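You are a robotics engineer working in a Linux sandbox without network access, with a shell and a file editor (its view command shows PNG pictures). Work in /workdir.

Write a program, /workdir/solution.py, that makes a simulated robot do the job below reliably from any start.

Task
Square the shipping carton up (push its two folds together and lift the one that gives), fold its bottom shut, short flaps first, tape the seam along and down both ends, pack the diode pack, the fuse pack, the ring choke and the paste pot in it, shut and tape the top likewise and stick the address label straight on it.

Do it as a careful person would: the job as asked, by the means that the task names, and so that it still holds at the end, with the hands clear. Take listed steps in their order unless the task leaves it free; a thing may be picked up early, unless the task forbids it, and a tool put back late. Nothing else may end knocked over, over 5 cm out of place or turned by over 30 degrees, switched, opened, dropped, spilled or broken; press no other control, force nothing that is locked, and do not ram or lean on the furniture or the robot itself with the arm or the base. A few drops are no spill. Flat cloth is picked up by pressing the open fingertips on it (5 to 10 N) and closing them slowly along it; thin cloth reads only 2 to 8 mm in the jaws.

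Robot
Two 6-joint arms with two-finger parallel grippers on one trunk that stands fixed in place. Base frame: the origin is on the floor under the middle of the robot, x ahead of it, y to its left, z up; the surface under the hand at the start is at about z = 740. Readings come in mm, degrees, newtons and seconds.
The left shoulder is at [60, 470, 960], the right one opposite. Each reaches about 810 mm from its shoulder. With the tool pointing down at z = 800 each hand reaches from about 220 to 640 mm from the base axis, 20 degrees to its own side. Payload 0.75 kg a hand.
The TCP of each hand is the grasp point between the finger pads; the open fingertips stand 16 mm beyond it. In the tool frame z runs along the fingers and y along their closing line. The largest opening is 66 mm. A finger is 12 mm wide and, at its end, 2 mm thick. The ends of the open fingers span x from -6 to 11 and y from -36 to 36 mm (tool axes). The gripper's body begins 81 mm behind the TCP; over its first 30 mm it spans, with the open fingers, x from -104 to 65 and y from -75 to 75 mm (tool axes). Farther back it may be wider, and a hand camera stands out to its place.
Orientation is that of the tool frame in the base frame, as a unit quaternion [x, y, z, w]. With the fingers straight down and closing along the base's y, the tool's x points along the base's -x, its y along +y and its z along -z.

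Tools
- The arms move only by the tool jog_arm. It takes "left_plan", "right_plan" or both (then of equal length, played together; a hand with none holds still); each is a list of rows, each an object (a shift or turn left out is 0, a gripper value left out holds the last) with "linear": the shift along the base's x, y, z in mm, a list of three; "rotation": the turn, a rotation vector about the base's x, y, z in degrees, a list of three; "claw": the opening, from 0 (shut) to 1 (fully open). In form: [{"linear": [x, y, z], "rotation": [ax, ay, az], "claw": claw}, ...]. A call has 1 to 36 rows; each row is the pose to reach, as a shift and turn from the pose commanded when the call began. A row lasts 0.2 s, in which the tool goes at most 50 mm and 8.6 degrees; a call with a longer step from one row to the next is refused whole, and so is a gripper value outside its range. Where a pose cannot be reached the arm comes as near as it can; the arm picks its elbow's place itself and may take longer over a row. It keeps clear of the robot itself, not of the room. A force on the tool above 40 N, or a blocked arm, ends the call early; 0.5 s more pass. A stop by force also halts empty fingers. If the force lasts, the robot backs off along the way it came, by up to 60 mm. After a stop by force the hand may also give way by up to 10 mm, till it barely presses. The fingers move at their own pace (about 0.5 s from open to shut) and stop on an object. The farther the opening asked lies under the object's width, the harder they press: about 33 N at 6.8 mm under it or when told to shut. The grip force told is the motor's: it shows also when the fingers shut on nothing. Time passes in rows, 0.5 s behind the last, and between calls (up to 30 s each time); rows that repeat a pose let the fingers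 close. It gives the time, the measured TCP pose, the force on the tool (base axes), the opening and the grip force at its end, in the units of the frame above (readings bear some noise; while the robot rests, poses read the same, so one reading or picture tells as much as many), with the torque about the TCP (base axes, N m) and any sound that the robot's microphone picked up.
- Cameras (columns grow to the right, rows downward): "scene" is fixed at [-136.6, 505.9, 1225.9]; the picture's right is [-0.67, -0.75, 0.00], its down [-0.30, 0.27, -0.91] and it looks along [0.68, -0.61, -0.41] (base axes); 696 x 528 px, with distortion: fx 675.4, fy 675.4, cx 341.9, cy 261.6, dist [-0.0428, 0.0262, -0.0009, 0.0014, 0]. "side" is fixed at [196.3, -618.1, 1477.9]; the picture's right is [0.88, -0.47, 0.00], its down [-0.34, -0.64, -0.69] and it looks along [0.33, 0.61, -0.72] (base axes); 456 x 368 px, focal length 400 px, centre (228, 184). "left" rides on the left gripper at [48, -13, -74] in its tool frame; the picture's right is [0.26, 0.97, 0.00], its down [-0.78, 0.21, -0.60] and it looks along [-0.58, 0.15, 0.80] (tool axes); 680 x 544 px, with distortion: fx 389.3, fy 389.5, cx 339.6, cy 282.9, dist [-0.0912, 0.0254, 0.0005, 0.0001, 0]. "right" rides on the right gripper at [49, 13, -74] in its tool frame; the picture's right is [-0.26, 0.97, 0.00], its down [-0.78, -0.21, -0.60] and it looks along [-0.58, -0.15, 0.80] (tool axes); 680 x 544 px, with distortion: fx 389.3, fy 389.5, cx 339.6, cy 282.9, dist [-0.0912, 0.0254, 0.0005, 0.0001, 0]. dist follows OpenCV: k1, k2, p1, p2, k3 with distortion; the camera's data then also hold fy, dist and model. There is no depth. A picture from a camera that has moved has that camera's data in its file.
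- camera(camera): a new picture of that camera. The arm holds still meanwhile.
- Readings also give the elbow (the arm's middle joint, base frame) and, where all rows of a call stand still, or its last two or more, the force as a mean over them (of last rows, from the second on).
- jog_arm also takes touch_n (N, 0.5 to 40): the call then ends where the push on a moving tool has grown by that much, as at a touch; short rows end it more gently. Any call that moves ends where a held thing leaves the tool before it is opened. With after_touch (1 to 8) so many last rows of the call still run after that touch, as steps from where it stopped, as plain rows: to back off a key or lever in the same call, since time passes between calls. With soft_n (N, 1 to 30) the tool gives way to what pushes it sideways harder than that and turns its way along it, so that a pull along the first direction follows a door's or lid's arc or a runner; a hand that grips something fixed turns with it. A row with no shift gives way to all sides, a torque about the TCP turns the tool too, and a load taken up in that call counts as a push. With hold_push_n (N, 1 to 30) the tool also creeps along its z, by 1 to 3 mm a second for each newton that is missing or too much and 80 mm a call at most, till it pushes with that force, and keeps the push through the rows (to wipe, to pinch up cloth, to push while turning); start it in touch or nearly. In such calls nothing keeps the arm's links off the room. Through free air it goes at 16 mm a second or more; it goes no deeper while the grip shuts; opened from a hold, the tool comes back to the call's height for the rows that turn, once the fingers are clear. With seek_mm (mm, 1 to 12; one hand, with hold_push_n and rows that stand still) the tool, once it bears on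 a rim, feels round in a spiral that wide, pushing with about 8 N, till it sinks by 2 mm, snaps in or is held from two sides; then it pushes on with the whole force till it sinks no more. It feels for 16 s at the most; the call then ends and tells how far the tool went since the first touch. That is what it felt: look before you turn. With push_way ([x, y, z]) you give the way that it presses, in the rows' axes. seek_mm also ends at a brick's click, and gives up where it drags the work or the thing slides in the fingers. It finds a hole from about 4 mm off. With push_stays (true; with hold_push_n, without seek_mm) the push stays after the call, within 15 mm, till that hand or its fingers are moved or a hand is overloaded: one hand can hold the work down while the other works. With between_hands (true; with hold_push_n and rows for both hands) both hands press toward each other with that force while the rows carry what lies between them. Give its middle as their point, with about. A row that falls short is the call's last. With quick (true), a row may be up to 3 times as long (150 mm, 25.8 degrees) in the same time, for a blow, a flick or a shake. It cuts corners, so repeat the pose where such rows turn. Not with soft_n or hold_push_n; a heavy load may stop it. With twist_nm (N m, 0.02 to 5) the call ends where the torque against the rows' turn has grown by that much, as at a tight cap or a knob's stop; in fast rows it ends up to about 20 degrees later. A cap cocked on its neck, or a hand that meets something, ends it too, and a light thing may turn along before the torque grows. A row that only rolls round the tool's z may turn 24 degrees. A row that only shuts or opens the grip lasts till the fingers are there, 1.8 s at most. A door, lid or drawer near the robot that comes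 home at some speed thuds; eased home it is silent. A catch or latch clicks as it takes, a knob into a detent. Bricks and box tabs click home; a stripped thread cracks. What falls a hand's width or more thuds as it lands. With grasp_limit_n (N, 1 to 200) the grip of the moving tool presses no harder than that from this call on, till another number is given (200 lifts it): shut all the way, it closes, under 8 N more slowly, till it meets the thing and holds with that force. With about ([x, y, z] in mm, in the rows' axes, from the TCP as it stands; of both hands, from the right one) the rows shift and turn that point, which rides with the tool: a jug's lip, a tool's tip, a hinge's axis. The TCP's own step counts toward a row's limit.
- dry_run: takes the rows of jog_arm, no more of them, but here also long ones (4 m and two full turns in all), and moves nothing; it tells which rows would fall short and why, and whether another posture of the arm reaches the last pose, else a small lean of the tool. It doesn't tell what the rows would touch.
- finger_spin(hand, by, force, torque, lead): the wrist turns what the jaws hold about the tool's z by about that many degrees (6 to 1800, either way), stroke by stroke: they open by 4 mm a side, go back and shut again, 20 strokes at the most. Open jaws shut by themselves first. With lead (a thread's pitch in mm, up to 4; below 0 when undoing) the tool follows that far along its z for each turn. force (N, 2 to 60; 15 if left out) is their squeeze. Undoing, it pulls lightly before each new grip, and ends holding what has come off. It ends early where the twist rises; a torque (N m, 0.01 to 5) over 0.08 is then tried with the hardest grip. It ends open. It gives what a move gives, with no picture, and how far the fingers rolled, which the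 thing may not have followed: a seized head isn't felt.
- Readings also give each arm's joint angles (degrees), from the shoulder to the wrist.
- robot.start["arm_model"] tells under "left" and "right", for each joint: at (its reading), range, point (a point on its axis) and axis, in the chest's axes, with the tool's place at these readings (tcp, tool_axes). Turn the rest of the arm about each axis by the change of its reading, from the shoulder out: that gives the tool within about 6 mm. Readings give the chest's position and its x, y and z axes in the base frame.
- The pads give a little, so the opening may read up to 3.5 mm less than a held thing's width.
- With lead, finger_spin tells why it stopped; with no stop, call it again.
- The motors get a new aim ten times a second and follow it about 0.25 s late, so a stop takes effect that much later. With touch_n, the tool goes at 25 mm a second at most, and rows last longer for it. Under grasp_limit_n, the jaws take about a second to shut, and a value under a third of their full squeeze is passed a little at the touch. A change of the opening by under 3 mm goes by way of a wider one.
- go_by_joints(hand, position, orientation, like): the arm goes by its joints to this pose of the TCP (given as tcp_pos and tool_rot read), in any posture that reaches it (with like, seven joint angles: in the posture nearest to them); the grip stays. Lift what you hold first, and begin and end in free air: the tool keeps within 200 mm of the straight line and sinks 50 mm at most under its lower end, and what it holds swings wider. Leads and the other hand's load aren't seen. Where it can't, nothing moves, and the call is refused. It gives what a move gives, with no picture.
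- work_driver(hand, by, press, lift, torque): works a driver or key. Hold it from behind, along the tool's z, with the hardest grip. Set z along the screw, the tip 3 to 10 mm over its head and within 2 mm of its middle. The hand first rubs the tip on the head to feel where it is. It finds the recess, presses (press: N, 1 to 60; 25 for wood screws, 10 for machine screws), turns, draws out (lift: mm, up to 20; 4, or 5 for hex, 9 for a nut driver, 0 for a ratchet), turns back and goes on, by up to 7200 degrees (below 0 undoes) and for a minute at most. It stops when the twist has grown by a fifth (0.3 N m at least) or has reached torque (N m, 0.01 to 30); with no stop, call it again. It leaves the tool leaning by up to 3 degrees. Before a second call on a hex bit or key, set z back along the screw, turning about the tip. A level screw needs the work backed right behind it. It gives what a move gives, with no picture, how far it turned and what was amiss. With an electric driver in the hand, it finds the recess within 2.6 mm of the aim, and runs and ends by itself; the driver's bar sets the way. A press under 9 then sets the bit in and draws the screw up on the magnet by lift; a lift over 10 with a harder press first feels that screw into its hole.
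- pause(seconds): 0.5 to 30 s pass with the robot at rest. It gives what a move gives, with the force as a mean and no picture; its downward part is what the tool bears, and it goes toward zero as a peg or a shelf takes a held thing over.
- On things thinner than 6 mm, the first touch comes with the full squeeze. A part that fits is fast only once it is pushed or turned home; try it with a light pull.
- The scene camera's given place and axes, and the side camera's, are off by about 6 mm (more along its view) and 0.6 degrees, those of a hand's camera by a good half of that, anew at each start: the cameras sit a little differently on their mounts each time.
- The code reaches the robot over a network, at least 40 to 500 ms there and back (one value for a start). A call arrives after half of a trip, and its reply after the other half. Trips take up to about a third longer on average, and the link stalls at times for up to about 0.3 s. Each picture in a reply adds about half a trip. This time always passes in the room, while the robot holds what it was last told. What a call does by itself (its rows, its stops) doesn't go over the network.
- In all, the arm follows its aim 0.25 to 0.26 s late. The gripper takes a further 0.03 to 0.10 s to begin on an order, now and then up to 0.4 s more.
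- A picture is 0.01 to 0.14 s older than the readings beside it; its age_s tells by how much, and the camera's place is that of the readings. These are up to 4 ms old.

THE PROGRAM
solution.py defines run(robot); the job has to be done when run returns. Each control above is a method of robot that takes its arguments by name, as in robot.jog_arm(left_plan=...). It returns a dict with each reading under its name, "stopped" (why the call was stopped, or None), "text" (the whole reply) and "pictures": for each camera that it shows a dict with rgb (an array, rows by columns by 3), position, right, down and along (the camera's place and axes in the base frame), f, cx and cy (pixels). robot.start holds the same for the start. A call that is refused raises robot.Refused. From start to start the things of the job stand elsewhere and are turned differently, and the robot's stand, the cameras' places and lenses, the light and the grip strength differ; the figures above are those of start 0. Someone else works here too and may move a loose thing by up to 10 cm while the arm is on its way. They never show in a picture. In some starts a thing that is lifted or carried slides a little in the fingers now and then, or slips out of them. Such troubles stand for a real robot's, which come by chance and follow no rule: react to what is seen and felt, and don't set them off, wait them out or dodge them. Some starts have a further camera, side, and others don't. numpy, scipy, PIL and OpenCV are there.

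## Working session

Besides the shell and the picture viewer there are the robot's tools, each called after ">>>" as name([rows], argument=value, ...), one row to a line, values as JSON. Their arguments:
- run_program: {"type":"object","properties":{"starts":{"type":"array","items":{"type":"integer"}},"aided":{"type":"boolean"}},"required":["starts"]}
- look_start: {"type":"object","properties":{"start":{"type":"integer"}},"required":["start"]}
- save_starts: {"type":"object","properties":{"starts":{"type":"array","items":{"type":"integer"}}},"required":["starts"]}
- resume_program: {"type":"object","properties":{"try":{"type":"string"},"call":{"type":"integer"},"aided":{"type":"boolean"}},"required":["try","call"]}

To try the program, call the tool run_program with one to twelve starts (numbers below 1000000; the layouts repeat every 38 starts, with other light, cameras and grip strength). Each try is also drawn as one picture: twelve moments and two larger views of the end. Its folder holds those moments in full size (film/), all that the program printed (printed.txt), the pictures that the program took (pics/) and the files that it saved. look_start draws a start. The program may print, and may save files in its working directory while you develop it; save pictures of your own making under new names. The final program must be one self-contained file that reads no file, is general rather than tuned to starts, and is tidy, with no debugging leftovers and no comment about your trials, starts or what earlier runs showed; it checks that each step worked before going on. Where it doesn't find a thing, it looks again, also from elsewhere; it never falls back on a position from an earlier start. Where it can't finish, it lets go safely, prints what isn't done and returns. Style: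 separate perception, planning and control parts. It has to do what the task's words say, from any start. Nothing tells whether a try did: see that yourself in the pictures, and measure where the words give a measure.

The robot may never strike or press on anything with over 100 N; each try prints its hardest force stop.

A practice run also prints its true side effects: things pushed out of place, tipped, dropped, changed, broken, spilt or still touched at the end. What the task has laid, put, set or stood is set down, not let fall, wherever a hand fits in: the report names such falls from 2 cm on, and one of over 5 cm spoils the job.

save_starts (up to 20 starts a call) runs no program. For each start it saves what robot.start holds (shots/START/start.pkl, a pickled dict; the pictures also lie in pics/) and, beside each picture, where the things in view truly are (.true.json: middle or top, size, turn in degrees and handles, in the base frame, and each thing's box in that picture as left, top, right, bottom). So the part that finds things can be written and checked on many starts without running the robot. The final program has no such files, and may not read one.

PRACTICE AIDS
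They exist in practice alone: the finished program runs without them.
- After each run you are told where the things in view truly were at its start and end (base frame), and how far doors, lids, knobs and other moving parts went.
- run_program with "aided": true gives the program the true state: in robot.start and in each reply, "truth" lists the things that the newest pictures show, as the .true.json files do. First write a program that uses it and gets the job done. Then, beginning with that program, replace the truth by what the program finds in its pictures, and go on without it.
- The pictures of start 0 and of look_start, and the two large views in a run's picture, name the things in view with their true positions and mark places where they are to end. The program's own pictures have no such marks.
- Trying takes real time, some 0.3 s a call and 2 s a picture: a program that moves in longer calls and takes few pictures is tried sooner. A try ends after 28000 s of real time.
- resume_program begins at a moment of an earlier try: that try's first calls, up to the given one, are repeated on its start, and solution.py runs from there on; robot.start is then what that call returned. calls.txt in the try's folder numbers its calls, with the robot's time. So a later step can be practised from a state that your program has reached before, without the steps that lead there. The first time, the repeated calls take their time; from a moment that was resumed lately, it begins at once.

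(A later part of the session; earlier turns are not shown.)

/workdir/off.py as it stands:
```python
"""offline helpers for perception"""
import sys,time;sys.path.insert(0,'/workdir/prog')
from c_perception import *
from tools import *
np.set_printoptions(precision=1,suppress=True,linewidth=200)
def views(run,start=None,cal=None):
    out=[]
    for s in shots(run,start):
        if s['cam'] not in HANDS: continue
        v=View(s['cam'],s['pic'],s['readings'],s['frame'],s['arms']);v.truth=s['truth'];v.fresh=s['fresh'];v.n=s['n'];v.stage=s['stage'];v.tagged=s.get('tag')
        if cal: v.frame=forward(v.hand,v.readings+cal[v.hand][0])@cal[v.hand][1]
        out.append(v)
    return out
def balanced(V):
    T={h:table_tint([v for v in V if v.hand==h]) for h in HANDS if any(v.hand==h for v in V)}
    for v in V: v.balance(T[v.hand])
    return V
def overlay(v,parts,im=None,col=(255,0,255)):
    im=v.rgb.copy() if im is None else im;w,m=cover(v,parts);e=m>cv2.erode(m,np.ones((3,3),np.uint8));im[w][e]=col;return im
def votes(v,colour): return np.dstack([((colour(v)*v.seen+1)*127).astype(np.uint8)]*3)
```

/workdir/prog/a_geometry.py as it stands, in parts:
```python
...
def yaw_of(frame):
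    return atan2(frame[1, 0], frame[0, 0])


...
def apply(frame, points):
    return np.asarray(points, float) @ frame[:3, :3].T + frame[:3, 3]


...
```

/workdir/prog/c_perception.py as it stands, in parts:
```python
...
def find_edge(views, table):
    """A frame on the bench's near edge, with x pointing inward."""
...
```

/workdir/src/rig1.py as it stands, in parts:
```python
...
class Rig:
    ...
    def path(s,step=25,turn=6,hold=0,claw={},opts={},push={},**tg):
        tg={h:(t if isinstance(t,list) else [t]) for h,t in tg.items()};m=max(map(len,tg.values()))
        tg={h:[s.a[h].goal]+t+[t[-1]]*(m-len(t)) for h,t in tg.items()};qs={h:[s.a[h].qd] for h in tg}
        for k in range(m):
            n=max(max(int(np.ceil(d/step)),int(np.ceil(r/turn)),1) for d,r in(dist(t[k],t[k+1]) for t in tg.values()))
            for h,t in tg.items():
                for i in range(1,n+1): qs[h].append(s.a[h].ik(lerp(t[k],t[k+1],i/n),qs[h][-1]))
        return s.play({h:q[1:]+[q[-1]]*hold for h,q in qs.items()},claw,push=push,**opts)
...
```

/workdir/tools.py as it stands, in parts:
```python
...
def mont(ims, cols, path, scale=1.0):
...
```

```bash
cd /workdir; for r in 012 022; do echo "#### $r"; cat runs/${r}_start0/solution.py; cat runs/${r}_start0/out.txt | cut -c1-220 | head -50; done; echo; cat runs/014_start0/out.txt | cut -c1-220; cat runs/025_start0/out.txt | cut -c1-260
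```

```text
#### 012
import sys; sys.path.insert(0,'/workdir/src')
from rig1 import *
def cframe(g):
    t=g.truth['c'];return pose(Rz(t['yaw']),[t['centre'][0]+2,t['centre'][1]+4,742])
def job(g):
    g.tr();C=cframe(g);u,w,z=C[:3,:3].T
    P=lambda a,b,c:app(C,[a,b,c])
    RL=framex(u*sn(24)-z*cs(24),-u); RR=framex(-u*sn(19)-z*cs(19),-u)
    oL=(-2,0,16);oR=(8,0,16);zl,zr=-.3,-1.1
    def where():
        K=cframe(g);a=app(inv(K)@g.L.T,oL);b=app(inv(K)@g.R.T,oR);g.say('tips',a-[0,0,zl],b-[0,0,zr])
    for hl,hr in((3.5,7),(4.5,8.5),(5.5,5.5)):
        C=cframe(g);u,w,z=C[:3,:3].T
        g.path(left=tip(RL,P(-112,0,zl+hl+8),oL),right=tip(RR,P(250,0,zr+hr+8),oR),step=14)
        g.path(left=tip(RL,P(-110,0,zl+hl),oL),right=tip(RR,P(248,0,zr+hr),oR),step=4);g.settle('left','right',tol=.7,n=3)
        g.path(left=tip(RL,P(-102,0,zl+hl),oL),right=tip(RR,P(234,0,zr+hr-2),oR),step=4)
        g.tr();where()
        for d in(25,48):
            g.path(left=tip(RL,P(-102+d*.45,-d*.3,zl+hl),oL),right=tip(RR,P(240-d,-d*.15,zr+hr-2),oR),step=8,hold=2);g.rep(f'in{d}');where()
        if hr==7: g.pic('left');g.pic('right')
        g.path(left=tip(RL,P(-102+d*.45,-d*.3,zl+hl),oL),right=tip(RR,P(240-d,-d*.15,zr+hr+15),oR),step=4,hold=2);g.rep(f'lift');where()
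        g.path(left=tip(RL,P(-110,0,zl+hl),oL),right=tip(RR,P(250,0,zr+hr),oR),step=14);g.tr()
run=session(job,(11,22))
27 settle 2 [array([2.7, 0.5]), array([0.6, 0.1])]
28 tips [-104.4    1.     4.7] [237.3   4.4   6.7]
29 in25 | l p[463.8  55.3 760. ] e[11.  16.3  1. ] F[-12.9  20.7  14.4] M[0.32, -0.17, 0.08] gap39.0 | r p[ 507.6 -303.8  757. ] e[  5.6 -19.7  -1.4] F[11.6 -3.5 -6.3] M[-0.1, 0.2, 0.21] gap40.0 lw=2.0 c[474.0, -60.0, 74
29 tips [-104.     1.7    4.3] [237.2   1.2   3.5]
30 !! ['stops so far: 1, the hardest at 40 N', 'stopped in row 5 (left hand): the force on the tool passed its limit at 40 N (the readings are from after the stop); the commanded pose is now the measured one']
30 in48 | l p[463.5  54.9 760.1] e[0. 0. 0.] F[0.4 0.2 4.3] M[0.1, -0.21, 0.16] gap41.3 | r p[ 510.4 -303.4  756.9] e[0. 0. 0.] F[2.4 0.5 1.4] M[-0.05, -0.16, -0.05] gap40.4 lw=2.0 c[473.0, -60.0, 743.0]y-83.0t1
30 tips [-103.6    2.3    4.4] [237.2   5.4   3.3]
31 pic left  bbf=0.0 btf=0.0 bw=178.0 fbf=0.0 ftf=0.0 lbf=0.0 ltf=0.0 lw=2.0 rbf=0.1 c[473.0, -60.0, 743.0] y-83.0 t1
32 pic right  bbf=0.0 btf=0.0 bw=178.0 fbf=0.0 ftf=0.0 lbf=0.0 ltf=0.0 lw=2.0 rbf=0.1 c[476.0, -60.0, 743.0] y-84.0 t1
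33 !! ['stops so far: 1, the hardest at 40 N']
33 lift | l p[469.4  54.2 759.8] e[22.1 26.3  0.8] F[-11.9  23.8  15.7] M[0.37, 0.64, -0.48] gap39.3 | r p[ 507.9 -304.5  770.6] e[ 12.5 -42.7  -4.9] F[  1.  -14.7  -7.2] M[0.09, -0.31, 0.03] gap40.0 lw=2.0 c[478.0, -61.
33 tips [-103.6   -0.1    4.1] [236.5   6.   16.9]
34 !! ['stops so far: 1, the hardest at 40 N']
35 !! ['stops so far: 1, the hardest at 40 N']
36 !! ['stops so far: 1, the hardest at 40 N']
37 !! ['stops so far: 1, the hardest at 40 N']
38 !! ['stops so far: 1, the hardest at 40 N']
39 !! ['stops so far: 1, the hardest at 40 N']
39 settle 2 [array([5.3, 0.5]), array([4. , 0.3])]
40 !! ['stops so far: 1, the hardest at 40 N']
40 tips [-103.6    2.6    4.7] [237.9   1.1   9. ]
41 !! ['stops so far: 1, the hardest at 40 N']
41 in25 | l p[465.8  54.5 760.2] e[ 7.3 13.5  0.2] F[-11.2  14.9   7.5] M[-0.01, -0.15, -0.04] gap38.1 | r p[ 502.3 -305.   760.3] e[ 10.5 -20.9   0.4] F[ 6.2 -6.   0.8] M[0.02, 0.27, 0.11] gap40.0 lw=2.0 c[471.0, -61.0,
41 tips [-103.6    4.8    4.5] [237.    3.2   6.8]
42 !! ['stops so far: 1, the hardest at 40 N']
42 in48 | l p[466.5  54.2 759.9] e[14.  24.1 -0.1] F[-16.7  25.3  12.8] M[0.13, -0.11, -0.1] gap37.5 | r p[ 507.  -304.8  760.8] e[ 20.6 -43.3   0.9] F[ -6.5 -17.2   5.6] M[0.08, 0.24, 0.19] gap40.0 lw=2.0 c[473.0, -61.0
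42 tips [-103.5    3.5    4.2] [237.3   6.3   7.2]
43 !! ['stops so far: 1, the hardest at 40 N']
43 lift | l p[466.6  54.2 759.8] e[14.1 24.1 -0.2] F[-14.9  23.8  13.4] M[0.2, -0.19, -0.05] gap37.4 | r p[ 507.2 -303.5  776.9] e[ 20.8 -41.9  -0. ] F[  8.3 -11.8  -6.7] M[0.0, -0.36, 0.07] gap40.0 lw=8.6 c[473.0, -61.0
43 tips [-103.4    5.4    4.1] [236.1   2.5  23.2]
44 !! ['stops so far: 1, the hardest at 40 N']
45 !! ['stops so far: 1, the hardest at 40 N']
46 !! ['stops so far: 1, the hardest at 40 N']
47 !! ['stops so far: 1, the hardest at 40 N']
48 !! ['stops so far: 1, the hardest at 40 N']
49 !! ['stops so far: 1, the hardest at 40 N']
49 settle 2 [array([2.4, 0.1]), array([1.6, 0.2])]
50 !! ['stops so far: 1, the hardest at 40 N']
50 tips [-104.1    1.3    5. ] [237.    3.7   6.8]
51 !! ['stops so far: 1, the hardest at 40 N']
51 in25 | l p[459.2  52.9 760.1] e[ 7.9 12.5 -0.9] F[-10.4  15.5   7.5] M[0.07, -0.03, -0.01] gap37.6 | r p[ 503.5 -306.3  757.4] e[  8.2 -22.8   0.5] F[10.6 -5.1 -4.7] M[-0.01, 0.21, 0.22] gap40.0 lw=2.0 c[470.0, -62.0,
51 tips [-103.5   -0.8    4.5] [237.5   5.4   3.9]
52 !! ['stops so far: 1, the hardest at 40 N']
52 in48 | l p[460.6  52.3 759.7] e[14.8 23.  -1.3] F[-19.2  27.5  15. ] M[0.26, -0.12, -0.03] gap37.2 | r p[ 506.5 -305.7  757.5] e[ 17.5 -44.6   0.6] F[ -2.2 -15.9   0.7] M[0.06, 0.17, 0.23] gap40.1 lw=2.0 c[472.0, -62.
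52 tips [-103.2    0.4    3.9] [237.3   2.7   3.9]
53 !! ['stops so far: 1, the hardest at 40 N']
53 lift | l p[460.8  52.2 759.7] e[15.  22.9 -1.3] F[-17.1  26.3  15.4] M[0.24, -0.15, 0.03] gap37.2 | r p[ 505.8 -305.6  771.2] e[ 16.8 -44.5  -2.8] F[  5.6 -13.8  -6.4] M[0.08, -0.33, 0.05] gap40.1 lw=2.0 c[471.0, -62.
53 tips [-103.    -0.2    3.9] [237.2   7.1  17.4]
54 !! ['stops so far: 1, the hardest at 40 N']
#### 022
import sys; sys.path.insert(0,'/workdir/src')
from rig1 import *
def job(g):
    C=cframe(g);u,w,z=C[:3,:3].T
    P=lambda a,b,c:app(C,[a,b,c])
    RL=Rz(-25)@framex(w*sn(54)-z*cs(54),-z);RR=g.R.goal[:3,:3]
    oL=(8,0,16);oR=(8,0,16)
    def arc(th,r=135,o=3.5): return tip(RR,P(100+r*cs(th)+o*sn(th),-15,3.5+r*sn(th)-o*cs(th)),oR)
    g.jmove(left=tip(RL,P(25,-150,100),oL),right=sh(arc(21,165),[0,0,60]))
    g.path(left=[tip(RL,P(25,-135,12),oL),tip(RL,P(40,-106,9),oL)],right=[arc(10,165),arc(10,150)]);g.settle('left');g.rep('in')
    g.path(left=tip(RL,P(38,-108,-6),oL),step=6);g.rep('pin')
    g.path(right=[arc(a,133,max(3.5,20-(a-20)/3)) for a in range(25,91,5)],step=12);g.rep('90','right')
    for top in(100,112,122,130):
        g.path(right=[arc(a) for a in np.linspace(90,top,6)],step=10,hold=1);g.rep(f'top{top}','right')
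        if top==130: g.pic('scene')
        g.path(right=[arc(a,135,3.5) for a in np.linspace(top,top-45,6)],step=12,hold=1);g.rep('free','right')
    g.pic('scene');g.pic('left')
run=session(job,(14,58))
59 WARN left margin 8 q5 42 jump 4 [ 79.  50.  71. -67.  46. 104.] [ 75.  62.  61. -70.  42. 104.]
60 settle 0 [array([1.4, 0.4])]
60 in | l e[ 0  1 -1] F[-4 12  6] gap38 | r e[3 0 1] F[-7 -2  3] gap40 fbf=0.6 lw=20.6 c[483.0, -64.0, 742.0]y-85.0t0
60 WARN left margin 6 q5 42 jump 1 [ 75.  63.  61. -70.  42. 105.] [ 75.  64.  61. -71.  42. 106.]
61 pin | l e[ 3 -4 10] F[-2  9 10] gap38 | r e[4 0 1] F[-7 -2  3] gap40 lw=20.6 c[483.0, -64.0, 742.0]y-85.0t0
62 90 | r e[ 4 -5  0] F[-10  -7   0] gap40 lw=87.3 c[483.0, -63.0, 742.0]y-85.0t0
63 top100 | r e[ 7 -4  1] F[-10  -7   0] gap40 lw=97.4 c[483.0, -63.0, 742.0]y-85.0t0
64 free | r e[ 2 -1  1] F[3 0 2] gap40 lw=55.4 c[483.0, -63.0, 742.0]y-85.0t0
65 top112 | r e[ 6 -5  2] F[-8 -9  0] gap40  c[483.0, -63.0, 742.0]y-85.0t0
66 free | r e[ 2 -2 -1] F[12  5 -2] gap40 lw=66.3 c[483.0, -63.0, 742.0]y-85.0t0
67 top122 | r e[ 5 -5  2] F[-10  -8   2] gap40  c[483.0, -63.0, 742.0]y-85.0t0
68 free | r e[ 1 -2 -2] F[12  6 -2] gap40 lw=75.8 c[483.0, -63.0, 742.0]y-85.0t0
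69 top130 | r e[ 6 -3  3] F[-10  -8   1] gap40 lw=127.4 c[483.0, -63.0, 742.0]y-85.0t0
71 free | r e[ 2 -2 -2] F[13  6 -2] gap40 lw=83.9 c[483.0, -63.0, 742.0]y-85.0t0

44 th15 | r p[ 508.3 -297.2  791.5] e[ 18.2 -40.6  -1.2] F[  1.9 -12.7  -5.5] M[0.06, -0.31, 0.02] gap40.1 lw=14.9 c[473.0, -58.0, 742.0]y-84.0t0
44 tips [-103.5    6.8    4. ] [232.8   7.9  36.8]
45 th25 | r p[ 509.5 -287.6  817.8] e[ 19.7 -37.4   2.1] F[  1.1 -11.6  -3. ] M[0.07, -0.24, 0.05] gap40.1 lw=26.5 c[474.0, -58.0, 742.0]y-83.0t0
45 tips [-103.6    7.7    4. ] [223.4   5.3  63. ]
46 th35 | r p[ 509.2 -272.5  842.9] e[ 19.7 -30.5   6.1] F[  0.7 -10.4  -1.2] M[0.12, -0.22, 0.0] gap40.1 lw=38.6 c[475.0, -59.0, 743.0]y-83.0t0
46 tips [-104.7    6.7    4.2] [207.2   6.   88.2]
47 th45 | r p[ 505.9 -254.9  862.6] e[ 15.8 -20.8   7. ] F[ 2.2 -6.6 -1.5] M[0.16, -0.2, -0.03] gap39.9 lw=49.6 c[474.0, -59.0, 743.0]y-83.0t1
47 tips [-104.6    7.4    4.3] [189.4   5.7 107.9]
48 th55 | r p[ 502.5 -236.8  875.7] e[ 11.4 -11.5   4.5] F[ 5.3 -2.8 -3.5] M[0.04, 0.08, 0.08] gap39.9 lw=59.0 c[474.0, -60.0, 743.0]y-83.0t1
48 tips [-105.7    7.1    4.3] [170.    4.4 121.1]
49 th60 | r p[ 500.3 -229.4  880. ] e[ 8.8 -9.5  2.2] F[ 1.9 -2.9 -4.2] M[0.14, -0.21, -0.03] gap39.9 lw=62.7 c[473.0, -60.0, 743.0]y-83.0t1
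49 tips [-105.6    7.8    4.4] [162.4   4.  125.5]
50 pic scene  bbf=0.0 btf=0.0 bw=117.2 ftf=0.0 lbf=0.0 ltf=0.0 lw=62.8 rbf=0.1 rtf=-0.0 rw=62.8 c[473.0, -60.0, 743.0] y-83.0 t1
51 pic side  bbf=0.0 btf=0.0 bw=117.1 fbf=0.0 ftf=0.0 lbf=0.0 ltf=0.0 lw=62.9 rbf=0.1 rtf=-0.0 rw=62.9 c[473.0, -60.0, 743.0] y-83.0 t1
51  | l p[468.7  58.  760.2] e[7.7 8.  1.4] F[14.1 -7.9 -3.8] M[0.21, -0.02, -0.25] gap38.6 | r p[ 500.3 -229.4  880. ] e[ 8.8 -9.5  2.2] F[ 1.9 -2.9 -4.2] M[0.14, -0.21, -0.03] gap39.9 lw=62.7 c[473.0, -60.0, 743.0]y-83
52 free | r p[ 510.5 -337.4  878.4] e[ 1.9 -1.7  0.6] F[11.8  2.3 -3.5] M[0.0, -0.27, -0.11] gap40.0 lw=20.8 c[473.0, -61.0, 742.0]y-83.0t0
53 later | r p[ 510.2 -337.5  878.7] e[ 1.5 -1.8  0.9] F[ 9.7  1.2 -3.6] M[-0.02, -0.23, -0.09] gap40.0 lw=20.8 c[472.0, -61.0, 742.0]y-83.0t0
54 later | r p[ 509.7 -337.7  879.4] e[ 1.1 -2.   1.6] F[ 7.3  1.8 -3.9] M[0.01, -0.19, -0.01] gap40.0 lw=20.8 c[472.0, -61.0, 742.0]y-83.0t0
55 pic scene  bbf=0.0 btf=0.0 bw=159.2 lbf=0.0 ltf=0.0 lw=20.8 rbf=0.1 rw=20.8 c[472.0, -61.0, 742.0] y-83.0 t0 red tape gun[466.0, -466.0, 769.0] y15.0 t0
56 pic side  bbf=0.0 btf=0.0 bw=159.2 lbf=0.0 ltf=0.0 lw=20.8 rbf=0.1 rw=20.8 c[472.0, -61.0, 742.0] y-83.0 t0 red tape gun[466.0, -466.0, 769.0] y15.0 t0
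57 pic left  bbf=0.0 bw=159.2 lbf=0.0 ltf=0.0 lw=20.8 rbf=0.1 rtf=-0.0 rw=20.8 c[472.0, -61.0, 742.0] y-83.0 t0 red tape gun[466.0, -466.0, 769.0] y15.0 t0
58 pic right  bbf=0.0 bw=159.2 lbf=0.0 ltf=0.0 lw=20.8 rbf=0.1 rtf=-0.0 rw=20.8 c[472.0, -61.0, 742.0] y-83.0 t0 red tape gun[466.0, -466.0, 769.0] y15.0 t0
82 WARN left margin 7 q5 43 jump 2 [ 76.  63.  62. -71.  43. 107.] [ 80.  54.  66. -66.  47. 103.]
83 left [((25, -1, 'carton'), 0, 45), ((23, -1, 'lim'), -15, 45), ((18, -1, 'feeder'), 0, 55), ((18, -1, 'sing'), 15, 45), ((17, -1, 'tray'), -15, 55)]
83 right [((29, 1, 'lim'), 45, 55), ((28, 1, 'lim'), 60, 55), ((25, 1, 'sing'), 45, 45), ((24, 1, 'lim'), 30, 55), ((24, 1, 'lim'), 30, 65)]
83 WARN left margin 18 q5 1 jump 6 [ 80.  52.  65. -68.  47. 102.] [  28.   39.   89. -119.  -48. -103.]
87 settle 1 [array([1.5, 0.5]), array([1.1, 0.2])]
87 over | l e[1 0 1] F[-1  2 -2] gap0 | r e[ 1  0 -1] F[ 5  2 -4] gap56 lw=90.0 c[490.0, -36.0, 742.0]y-84.0t0
89 touch | l e[3 2 2] F[-10   8   4] gap0 | r e[ 3 -4  0] F[-8 -6  4] gap56 lw=87.2 c[493.0, -38.0, 742.0]y-84.0t0
90 squeeze | l e[11 11  2] F[-11  13   7] gap0 | r e[ 13 -18   0] F[ -6 -10   4] gap56 lw=86.0 c[502.0, -38.0, 742.0]y-84.0t0
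91 45 | l e[ 11  15 -11] F[ 4  3 -8] gap0 | r e[  9 -14  -3] F[-3 -4 -2] gap56 lw=86.5 c[415.0, -67.0, 821.0]y-87.0t42
93 90 | l e[18 16 -2] F[3 5 5] gap0 | r e[  9 -13  -2] F[-10  -7   2] gap56 lw=88.4 c[358.0, -89.0, 859.0]y-93.0t87
94 down | l e[18 15 -2] F[1 7 4] gap0 | r e[ 10 -13   2] F[-3 -9  6] gap56 btf=0.6 lw=88.7 c[358.0, -91.0, 856.0]y-92.0t90
95 free | l e[ 1 -1 -2] F[11 -8 -6] gap0 | r e[ 0  0 -2] F[ 9  2 -6] gap56 btf=-0.5 fbf=0.7 lw=87.9 c[351.0, -94.0, 856.0]y-90.0t90
```

```bash
cd /workdir; python - <<'E'
import pickle,numpy as np
L=pickle.load(open('tmp/layouts.pkl','rb'))
print(type(L), len(L))
k=list(L)[0] if isinstance(L,dict) else 0
print(L[k])
E
```

```text
<class 'dict'> 38
{'shipping carton': {'name': 'shipping carton', 'centre': [476.0, -103.0, 742.0], 'size': [200.0, 91.0, 4.0], 'yaw': -80.0, 'tilt': 0, 'foot_top_z': [740.0, 743.0], 'box': [105, 147, 122, 185]}, 'diode pack': {'name': 'diode pack', 'centre': [593.0, 246.0, 759.0], 'size': [80.0, 45.0, 28.0], 'yaw': -83.0, 'tilt': 0, 'foot_top_z': [745.0, 773.0], 'box': [296, 308, 362, 350]}, 'shipping carton inside': {'name': 'shipping carton inside', 'top': [437.0, -110.0, 813.0], 'size': [188.0, 128.0], 'yaw': -80.0}, 'fuse pack': {'name': 'fuse pack', 'centre': [604.0, 150.0, 760.0], 'size': [60.0, 40.0, 30.0], 'yaw': -83.0, 'tilt': 0, 'foot_top_z': [745.0, 775.0], 'box': [224, 305, 277, 346]}, 'ring choke': {'name': 'ring choke', 'centre': [517.0, 240.0, 756.0], 'size': [46.0, 46.0, 22.0], 'yaw': -83.0, 'tilt': 0, 'foot_top_z': [745.0, 767.0], 'box': [318, 260, 356, 299]}, 'paste pot': {'name': 'paste pot', 'centre': [528.0, 146.0, 760.0], 'size': [46.0, 46.0, 30.0], 'yaw': -83.0, 'tilt': 0, 'foot_top_z': [745.0, 775.0], 'box': [233, 254, 275, 300]}, 'address label': {'name': 'address label',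 'centre': [344.0, 214.0, 815.0], 'size': [76.0, 114.0, 0.0], 'yaw': -93.0, 'tilt': 0, 'foot_top_z': [814.0, 816.0], 'box': [294, 55, 427, 217]}, 'label feeder': {'name': 'label feeder', 'centre': [370.0, 213.0, 777.0], 'size': [120.0, 118.0, 75.0], 'yaw': -93.0, 'tilt': 0, 'foot_top_z': [740.0, 815.0], 'box': [265, 80, 433, 246]}, 'shipping carton left bottom flap': {'name': 'shipping carton left bottom flap', 'centre': [395.0, -87.0, 748.0], 'handles': [[372.0, -113.0, 749.0]], 'moves': 'turns', 'axis': [0.17, -0.99, 0.03], 'pivot': [430.0, -81.0, 748.0], 'now': 0.0, 'shut_open': [90.0, 0.0], 'box': [-21, 68, 110, 158]}, 'shipping carton front bottom flap': {'name': 'shipping carton front bottom flap', 'centre': [396.0, -117.0, 742.0], 'handles': [[364.0, -90.0, 742.0]], 'moves': 'turns', 'axis': [-0.17, 0.99, 0.0], 'pivot': [431.0, -111.0, 742.0], 'now': 0.0, 'shut_open': [90.0, 0.0], 'box': [-20, 63, 111, 153]}, 'shipping carton left wall': {'name': 'shipping carton left wall', 'centre': [471.0, -74.0, 748.0], 'moves': 'turns', 'axis': [-0.99, -0.17, 0.0], 'pivot': [483.0, -143.0, 749.0], 'now': 2.0, 'shut_open': [90.0, 0.0], 'box': [-22, 149, 121, 202]}, 'shipping carton back bottom flap': {'name': 'shipping carton back bottom flap', 'centre': [419.0, -255.0, 751.0], 'handles': [[398.0, -291.0, 751.0]], 'moves': 'turns', 'axis': [0.17, -0.99, 0.0], 'pivot': [454.0, -249.0, 751.0], 'now': 0.0, 'shut_open': [90.0, 0.0]}, 'goods tray': {'name': 'goods tray', 'centre': [560.0, 200.0, 746.0], 'size': [210.0, 170.0, 12.0], 'yaw': -83.0, 'tilt': 0, 'foot_top_z': [740.0, 752.0], 'box': [206, 230, 392, 352]}, 'shipping carton left top flap': {'name': 'shipping carton left top flap', 'centre': [548.0, -61.0, 748.0], 'handles': [[574.0, -56.0, 748.0]], 'moves': 'turns', 'axis':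 [-0.17, 0.99, -0.03], 'pivot': [512.0, -67.0, 748.0], 'now': 0.0, 'shut_open': [90.0, 0.0]}, 'shipping carton right bottom flap': {'name': 'shipping carton right bottom flap', 'centre': [428.0, -284.0, 744.0], 'handles': [[397.0, -266.0, 743.0]], 'moves': 'turns', 'axis': [-0.17, 0.99, -0.03], 'pivot': [463.0, -278.0, 744.0], 'now': -0.0, 'shut_open': [90.0, 0.0]}, 'shipping carton back wall': {'name': 'shipping carton back wall', 'centre': [499.0, -241.0, 751.0], 'moves': 'turns', 'axis': [-0.99, -0.17, 0.0], 'pivot': [516.0, -340.0, 749.0], 'now': 178.0, 'shut_open': [90.0, 0.0], 'box': [-22, 180, -10, 204]}}
```

```bash
cd /workdir
python - <<'E'
import pickle,numpy as np,glob,json
L=pickle.load(open('tmp/layouts.pkl','rb'))
for n in range(38):
    T=L[n]
    def f(k):
        t=T.get(k); return '      -        ' if not t else '%4d %4d %4d '%(*t['centre'][:2],t.get('yaw',0))
    print('%2d'%n,*[f(k) for k in('shipping carton','red tape gun','label feeder','goods tray')],''.join(k[0] for k in('diode pack','fuse pack','ring choke','paste pot','address label') if k in T),T['shipping carton']['centre'][2] if 'shipping carton' in T else '', [k for k in T if not k.startswith('shipping') and k not in('red tape gun','label feeder','goods tray','diode pack','fuse pack','ring choke','paste pot','address label')] or '',sep='|')
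E
```

```text
 0| 476 -103  -80 |      -        | 370  213  -93 | 560  200  -83 |dfrpa|742.0|
 1| 465  -10  -76 |      -        | 357  206  -91 | 565  260  -83 |dfrpa|742.0|
 2| 407  -47  -84 |      -        | 366  182  -99 |      -        |dfrpa|742.0|
 3| 477 -161 -126 |      -        |      -        |      -        |dfrpa|742.0|
 4| 447 -115  -86 |      -        | 348  170  -84 | 520  165  -90 |dfrpa|742.0|
 5| 502 -166 -112 |      -        | 418   90  -84 |      -        |dfrpa|742.0|
 6| 537 -134 -103 |      -        | 379   95  -79 |      -        |dfrpa|742.0|
 7| 467  -67  -88 |      -        | 369  219  -92 | 605  257  100 |dfrpa|742.0|
 8| 478  -12  -83 |      -        | 382  238  -88 | 566  296  -81 |dfrpa|742.0|
 9| 477  -53  -90 |      -        | 378  259  -92 | 572  210   -2 |dfrpa|742.0|
10| 518  -53 -160 |      -        | 386  240  -76 | 570  215  -90 |dfrpa|742.0|
11| 450  -51  -82 |      -        |      -        |      -        |dfrpa|742.0|
12| 466 -124 -104 |      -        | 363  133  -88 |      -        |dfrpa|742.0|
13| 528 -190  -93 |      -        | 375   84  -72 |      -        |dfrpa|742.0|
14| 471  -92  -98 |      -        | 376  207  -83 | 564  198  -90 |dfrpa|742.0|
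15|      -        |      -        |      -        |      -        |dfrpa||
16| 497 -196 -110 |      -        | 390   50  -90 |      -        |dfrpa|742.0|
17| 501 -147  -95 |      -        | 400  110  -95 | 570  165  -90 |dfrpa|742.0|
18| 465  -71  -81 |      -        | 368  156  -90 |      -        |dfrpa|742.0|
19| 492  -42  -90 |      -        | 379  155  -82 |      -        |dfrpa|742.0|
20| 455 -115  -90 |      -        |      -        |      -        |dfrpa|742.0|
21| 458  -82  -81 |      -        | 383  195  -76 | 589  156  180 |dfrpa|742.0|
22| 459 -131 -106 |      -        | 373   98 -101 |      -        |dfrpa|742.0|
23| 488  -82  -78 |      -        | 423  133  -95 |      -        |dfrpa|742.0|
24| 459 -164 -104 |      -        | 383   59  -67 |      -        |dfrpa|742.0|
25| 455  -60  -87 |      -        | 374  149  -93 |      -        |dfrpa|742.0|
26| 451  -78  -68 |      -        | 388  236 -102 | 581  251  178 |dfrpa|742.0|
27| 388 -102  -59 |      -        | 353  149  -76 |      -        |dfrpa|742.0|
28| 430 -131  -82 |      -        | 399   98  -96 |      -        |dfrpa|742.0|
29| 477  -68  -77 |      -        | 383  140 -115 | 570  165  -90 |dfrpa|742.0|
30| 393 -150  -76 |      -        | 364  121 -114 |      -        |dfrpa|742.0|
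31| 397 -101  -93 |      -        | 340  200  -90 |      -        |dfrpa|742.0|
32| 432 -132 -101 |      -        | 386  126  -89 | 570  115  -90 |dfrpa|742.0|
33| 458  -36  -75 |      -        | 384  207  -65 |      -        |dfrpa|742.0|
34| 498  -49  -99 |      -        | 386  221  -61 |      -        |dfrpa|742.0|
35| 383 -111  -97 |      -        |      -        |      -        |dfrpa|742.0|
36| 405 -115  -90 |      -        | 340  150  -90 |      -        |dfrpa|742.0|
37| 405 -115  -90 |      -        | 340  150  -90 | 520  165  -90 |dfrpa|742.0|
```

```bash
cd /workdir
cat > tmp/e.py <<'E'
import sys;sys.path.insert(0,'/workdir')
from off import *
C=pickle.load(open('tmp/cal50.pkl','rb'));ims=[]
for n,z in((9,742),(15,740.3),(27,740.2),(16,741.5)):
    V=balanced(views(50,n,C[n][0]));W=[V[k] for k in(15,20)]
    E=find_edge(W,z);print(n,E[:3,3],yaw_of(E),{k:(t['centre'],t.get('yaw')) for k,t in V[-1].truth.items() if k in('c','red tape gun','goods tray','label feeder')})
    v=W[1];ims.append(overlay(v,[apply(E,[(0,-400,0),(0,400,0),(3,400,0),(3,-400,0)])]))
ims+=[np.array(Image.open(f'shots/10/pics/000_{c}.png').convert('RGB')) if glob.glob(f'shots/10/pics/000_{c}.png') else np.array(Image.open(glob.glob(f'shots/10/**/*{c}.png',recursive=True)[0]).convert('RGB')) for c in('right','left')]
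mont(ims,3,'tmp/a.png',.5)
E
python tmp/e.py
```

```text
9 [ 220. -475.  742.] -0.4456248549512747 {'c': ([477.0, -53.0, 742.0], -90.0), 'label feeder': ([378.0, 259.0, 777.0], -92.0), 'goods tray': ([572.0, 210.0, 746.0], -2.0), 'red tape gun': ([527.0, -470.0, 769.0], 0.0)}
15 [ 216.  -475.   740.3] 3.052882514792428 {'red tape gun': ([449.0, -523.0, 769.0], 9.0), 'goods tray': ([580.0, 103.0, 746.0], -160.0), 'label feeder': ([356.0, -9.0, 777.0], -107.0), 'c': ([412.0, -207.0, 742.0], -96.0)}
27 [ 217.  -475.   740.2] -3.052882514792428 {'c': ([388.0, -102.0, 742.0], -59.0), 'label feeder': ([353.0, 149.0, 777.0], -76.0), 'red tape gun': ([452.0, -496.0, 769.0], 19.0), 'goods tray': ([585.0, 190.0, 746.0], -86.0)}
16 [ 287.  -475.   741.5] 0.4456248549512747 {'c': ([497.0, -196.0, 742.0], -110.0), 'label feeder': ([390.0, 50.0, 777.0], -90.0), 'red tape gun': ([489.0, -580.0, 769.0], 0.0), 'goods tray': ([602.0, 118.0, 746.0], 15.0)}
```

View /workdir/tmp/a.png

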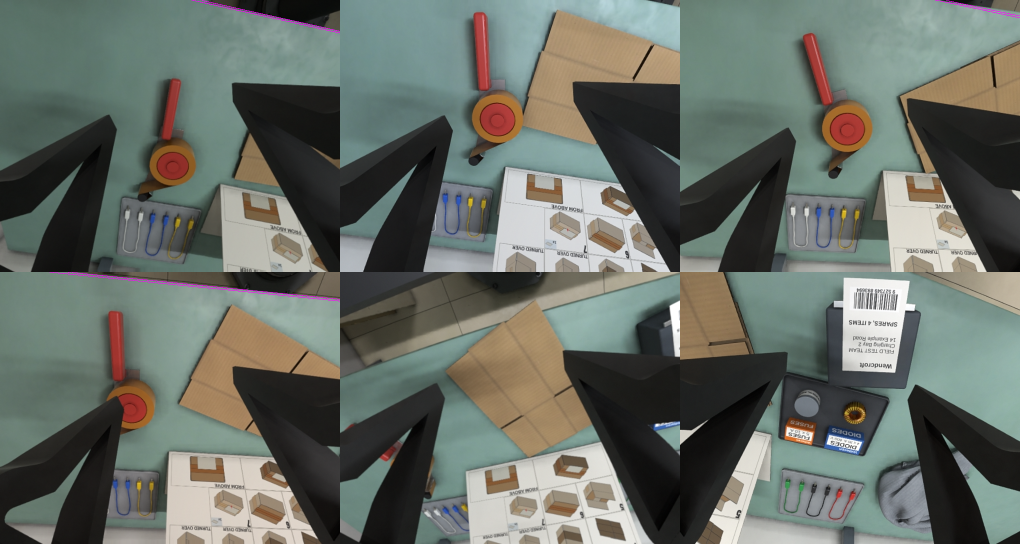

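```bash
cd /workdir; for r in 041 042; do echo "#### $r"; sed 1,2d runs/${r}_start0/solution.py; grep -v "stops so far" runs/${r}_start0/out.txt | cut -c1-130 | grep -v " pic " | head -32; done
```

```text
#### 041
def job(g):
    t=Tape(g,(411,-116,-4));G=t.G;t.rep('')
    g.path(right=G(-125,-36,5),push=dict(right=t.W(t.X*0)),hold=2);t.rep('free')
    for f in np.arange(1,7.1,.6):
        g.path(right=G(-116,-36,5),push=dict(right=t.W(t.X*f)),hold=3);t.rep(round(f,1))
        if g.r and 'rip' in g.last['text']: break
    for z in(-25,-14,-3): g.path(right=G(-116,z,5),step=3);t.rep(z)
    for a in(20,45,70,90):
        n=np.array([-cs(a),sn(a)]);g.path(right=G(-103.5+12.5*n[0],4+12.5*n[1],5),push=dict(right=t.W(t.X*f*cs(a)-Z*5*sn(a))),step=3,hold=1);t.rep(f'edge{a}')
    g.pic('scene');g.path(right=G(-60,14,3),step=5);t.rep('top');g.pic('scene')
run=session(job,(37,195))
195 [ 411.  -116.5  858. ]
195  hand [-118.    7.  -57.] 8 slip [6. 3. 6.] F [17.  4. -8.] Mz 0.4 21.7 ([404.0, -192.0, 856.0], -4.0) 90.3 90.3
196 free hand [-128.    2.  -37.] 5 slip [7. 2. 7.] F [-14.  -4.  -3.] Mz -0.13 21.7 ([404.0, -192.0, 856.0], -4.0) 90.3 90.3
197 1.0 hand [-119.    4.  -43.] 5 slip [7. 2. 6.] F [11.  4. -8.] Mz 0.17 21.7 ([404.0, -192.0, 856.0], -4.0) 90.3 90.3
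198 -25 hand [-119.    3.  -33.] 5 slip [6. 3. 5.] F [  6.   1. -11.] Mz 0.12 21.7 ([404.0, -192.0, 856.0], -4.0) 90.3 90.3
199 -14 hand [-119.    3.  -21.] 5 slip [7. 3. 6.] F [  5.   1. -11.] Mz 0.14 21.7 ([404.0, -192.0, 856.0], -4.0) 90.3 90.3
200 -3 hand [-119.    2.  -10.] 5 slip [6. 3. 6.] F [  6.   2. -12.] Mz 0.12 21.7 ([404.0, -192.0, 856.0], -4.0) 90.3 90.3
201 edge20 hand [-119.    3.    2.] 5 slip [6. 3. 6.] F [  5.   0. -10.] Mz 0.02 21.7 ([404.0, -192.0, 856.0], -4.0) 90.3 90.3
202 edge45 hand [-117.    5.    4.] 5 slip [7. 3. 6.] F [17.  5. -6.] Mz 0.03 21.7 ([404.0, -192.0, 856.0], -4.0) 90.3 90.3
203 edge70 hand [-116.    6.    5.] 6 slip [6. 3. 6.] F [18.  5. -5.] Mz 0.12 21.7 ([404.0, -192.0, 856.0], -4.0) 90.3 90.3
204 edge90 hand [-115.    8.    7.] 7 slip [6. 3. 5.] F [18.  4. -5.] Mz 0.16 21.7 ([404.0, -192.0, 856.0], -4.0) 90.3 90.3
206 top hand [-92.  12.  13.] 9 slip [6. 6. 6.] F [16.  2. -2.] Mz 0.73 22.2 ([404.0, -192.0, 856.0], -4.0) 90.3 90.3
#### 042
def job(g):
    t=Tape(g,(411,-116,-4));G=t.G;t.rep('')
    g.path(right=G(-125,-32,5),push=dict(right=t.W(t.X*0)),hold=2);t.rep('free')
    for f in np.arange(1,8.1,.7):
        g.path(right=G(-116,-32,5),push=dict(right=t.W(t.X*f)),hold=3);t.rep(round(f,1))
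        if g.r and 'heard' in g.last['text']: break
    for z in(-20,-8,4): g.path(right=G(-116,z,5),step=3);t.rep(z)
    g.path(right=G(-112,24,5),push=dict(right=t.W(t.X*0)),step=3);t.rep('above');g.pic('scene')
    g.path(right=G(-92,22,5),step=3);t.rep('over');g.pic('scene')
    g.path(right=G(-92,13,5),push=dict(right=t.W(-Z*8)),step=3,hold=1);t.rep('down')
    g.pic('scene');g.path(right=G(-5,13,0),step=5);t.rep('top');g.pic('scene')
    R1=lean(90,45,0)
    g.path(left=g.L.goal,push=dict(left=Z*0),hold=1);g.path(left=sh(g.L.goal,[-10,10,50]))
    g.goto('left',t.P(R1,-10,30,62),claw=0);g.path(left=t.P(R1,-10,1,50),push=dict(left=-Z*15),step=6);t.rep('side')
    g.path(right=G(50,13,35),step=5,turn=3,push=dict(right=t.W(-Z*6,35)));t.rep('top')
    g.path(right=G(103,13,70),step=5,turn=3,push=dict(right=t.W(-Z*5,70)));t.rep('top');g.pic('scene')
    g.path(right=[G(114,10,70),G(118,0,70)],step=3,push=dict(right=t.W(-t.X*2,70)));t.rep('edge');g.pic('scene')
    for z in(-8,-20,-32,-44):
        g.path(right=G(116,z,70),step=3,push=dict(right=t.W(-t.X*5,70)));t.rep(z)
    g.pic('scene')
    for a in(55,42,32,22):
        g.path(right=G(116,-44,a),turn=3,push=dict(right=t.W(-t.X*4,a)));t.rep(f'tau{a}');g.pic('scene')
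run=session(job,(37,195))
195 [ 411.  -116.5  858. ]
195  hand [-118.    7.  -57.] 8 slip [6. 3. 6.] F [17.  4. -8.] Mz 0.4 21.7 ([404.0, -192.0, 856.0], -4.0) 90.3 90.3
196 free hand [-129.    2.  -32.] 5 slip [6. 3. 7.] F [-14.  -4.  -3.] Mz -0.15 21.7 ([404.0, -192.0, 856.0], -4.0) 90.3 90.3
197 1.0 hand [-119.    3.  -40.] 5 slip [6. 3. 6.] F [14.  5. -9.] Mz 0.07 21.7 ([404.0, -192.0, 856.0], -4.0) 90.3 90.3
198 1.7 hand [-119.    3.  -40.] 5 slip [6. 3. 6.] F [17.  4. -8.] Mz 0.2 21.7 ([404.0, -192.0, 856.0], -4.0) 90.3 90.3
199 2.4 hand [-119.    2.  -38.] 5 slip [6. 2. 6.] F [16.  5. -8.] Mz 0.43 21.7 ([404.0, -192.0, 856.0], -4.0) 90.3 90.3
200 3.1 hand [-118.    3.  -38.] 5 slip [6. 3. 6.] F [14.  3. -8.] Mz 0.47 21.7 ([404.0, -192.0, 856.0], -4.0) 90.3 90.3
201 3.8 hand [-118.    2.  -38.] 5 slip [7. 3. 6.] F [ 17.   4. -10.] Mz 0.52 21.7 ([404.0, -192.0, 856.0], -4.0) 90.3 90.3
202 4.5 hand [-116.    3.  -37.] 4 slip [6. 4. 6.] F [10.  1. -8.] Mz 0.66 21.7 ([404.0, -192.0, 856.0], -4.0) 90.3 90.3
203 5.2 hand [-116.    3.  -37.] 4 slip [6. 3. 6.] F [14.  3. -8.] Mz 0.77 21.7 ([404.0, -192.0, 856.0], -4.0) 90.3 90.3
204 !! ['heard: rip']
204 5.9 hand [-113.    3.  -37.] 4 slip [6. 4. 6.] F [ 9.  1. -8.] Mz 0.8 21.8 ([404.0, -192.0, 856.0], -4.0) 90.3 90.3
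205 !! ['heard: rip']
205 -20 hand [-113.    1.  -28.] 3 slip [6. 5. 6.] F [  6.  -0. -12.] Mz 0.72 21.8 ([404.0, -192.0, 856.0], -4.0) 90.3 90.3
206 !! ['heard: rip']
206 -8 hand [-113.    1.  -15.] 4 slip [6. 5. 6.] F [  8.   1. -11.] Mz 0.76 21.8 ([404.0, -192.0, 856.0], -4.0) 90.3 90.3
207 4 hand [-113.    0.   -2.] 3 slip [6. 5. 6.] F [  8.   0. -11.] Mz 0.73 21.8 ([404.0, -192.0, 856.0], -4.0) 90.3 90.3
208 above hand [-111.   -1.   18.] 5 slip [7. 4. 6.] F [ 4.  0. -9.] Mz -0.16 21.6 ([404.0, -192.0, 856.0], -4.0) 90.3 90.3
210 over hand [-95.   1.  17.] 5 slip [7. 3. 5.] F [15.  5. -6.] Mz -0.09 21.6 ([404.0, -192.0, 856.0], -4.0) 90.3 90.3
212 !! ['heard: rip']
212 down hand [-97.  -3.  16.] 6 slip [7. 3. 6.] F [ 6.  3. 10.] Mz -0.13 21.6 ([404.0, -192.0, 856.0], -4.0) 90.3 90.3
214 !! ['heard: rip, rip, rip']
214 top hand [-15.   3.  16.] 2 slip [7. 3. 5.] F [10.  2.  3.] Mz -0.09 21.6 ([404.0, -192.0, 856.0], -4.0) 90.3 90.3
219 joints left [ 0.1 -0.   0.2  1.3 -0.4 -1. ] 1.8 t: 514.5
221 side hand [-12.   2.  15.] 2 slip [7. 3. 6.] F [6. 2. 3.] Mz -0.23 21.6 ([404.0, -194.0, 856.0], -4.0) 90.2 90.3
222 !! ['heard: rip, rip, rip']
222 top hand [47.  3. 14.] 36 slip [6. 4. 4.] F [ 8.  4. -2.] Mz 0.32 21.6 ([404.0, -195.0, 856.0], -4.0) 90.3 90.3
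223 !! ['heard: rip, rip, rip']
223 top hand [102.   4.   8.] 70 slip [7. 4. 1.] F [1. 2. 6.] Mz 0.45 21.6 ([404.0, -195.0, 856.0], -4.0) 90.3 90.3
225 edge hand [114.   2.   3.] 72 slip [7. 3. 2.] F [-1.  1.  4.] Mz -0.26 21.6 ([404.0, -195.0, 856.0], -4.0) 90.3 90.3
227 -8 hand [113.  -1.   4.] 74 slip [7. 4. 2.] F [-7.  2.  5.] Mz -0.29 21.6 ([405.0, -195.0, 856.0], -4.0) 90.3 90.3
228 -20 hand [109.  -3.   3.] 77 slip [8. 4. 3.] F [-6.  1.  7.] Mz 0.2 21.6 ([410.0, -193.0, 856.0], -3.0) 90.3 90.3
```

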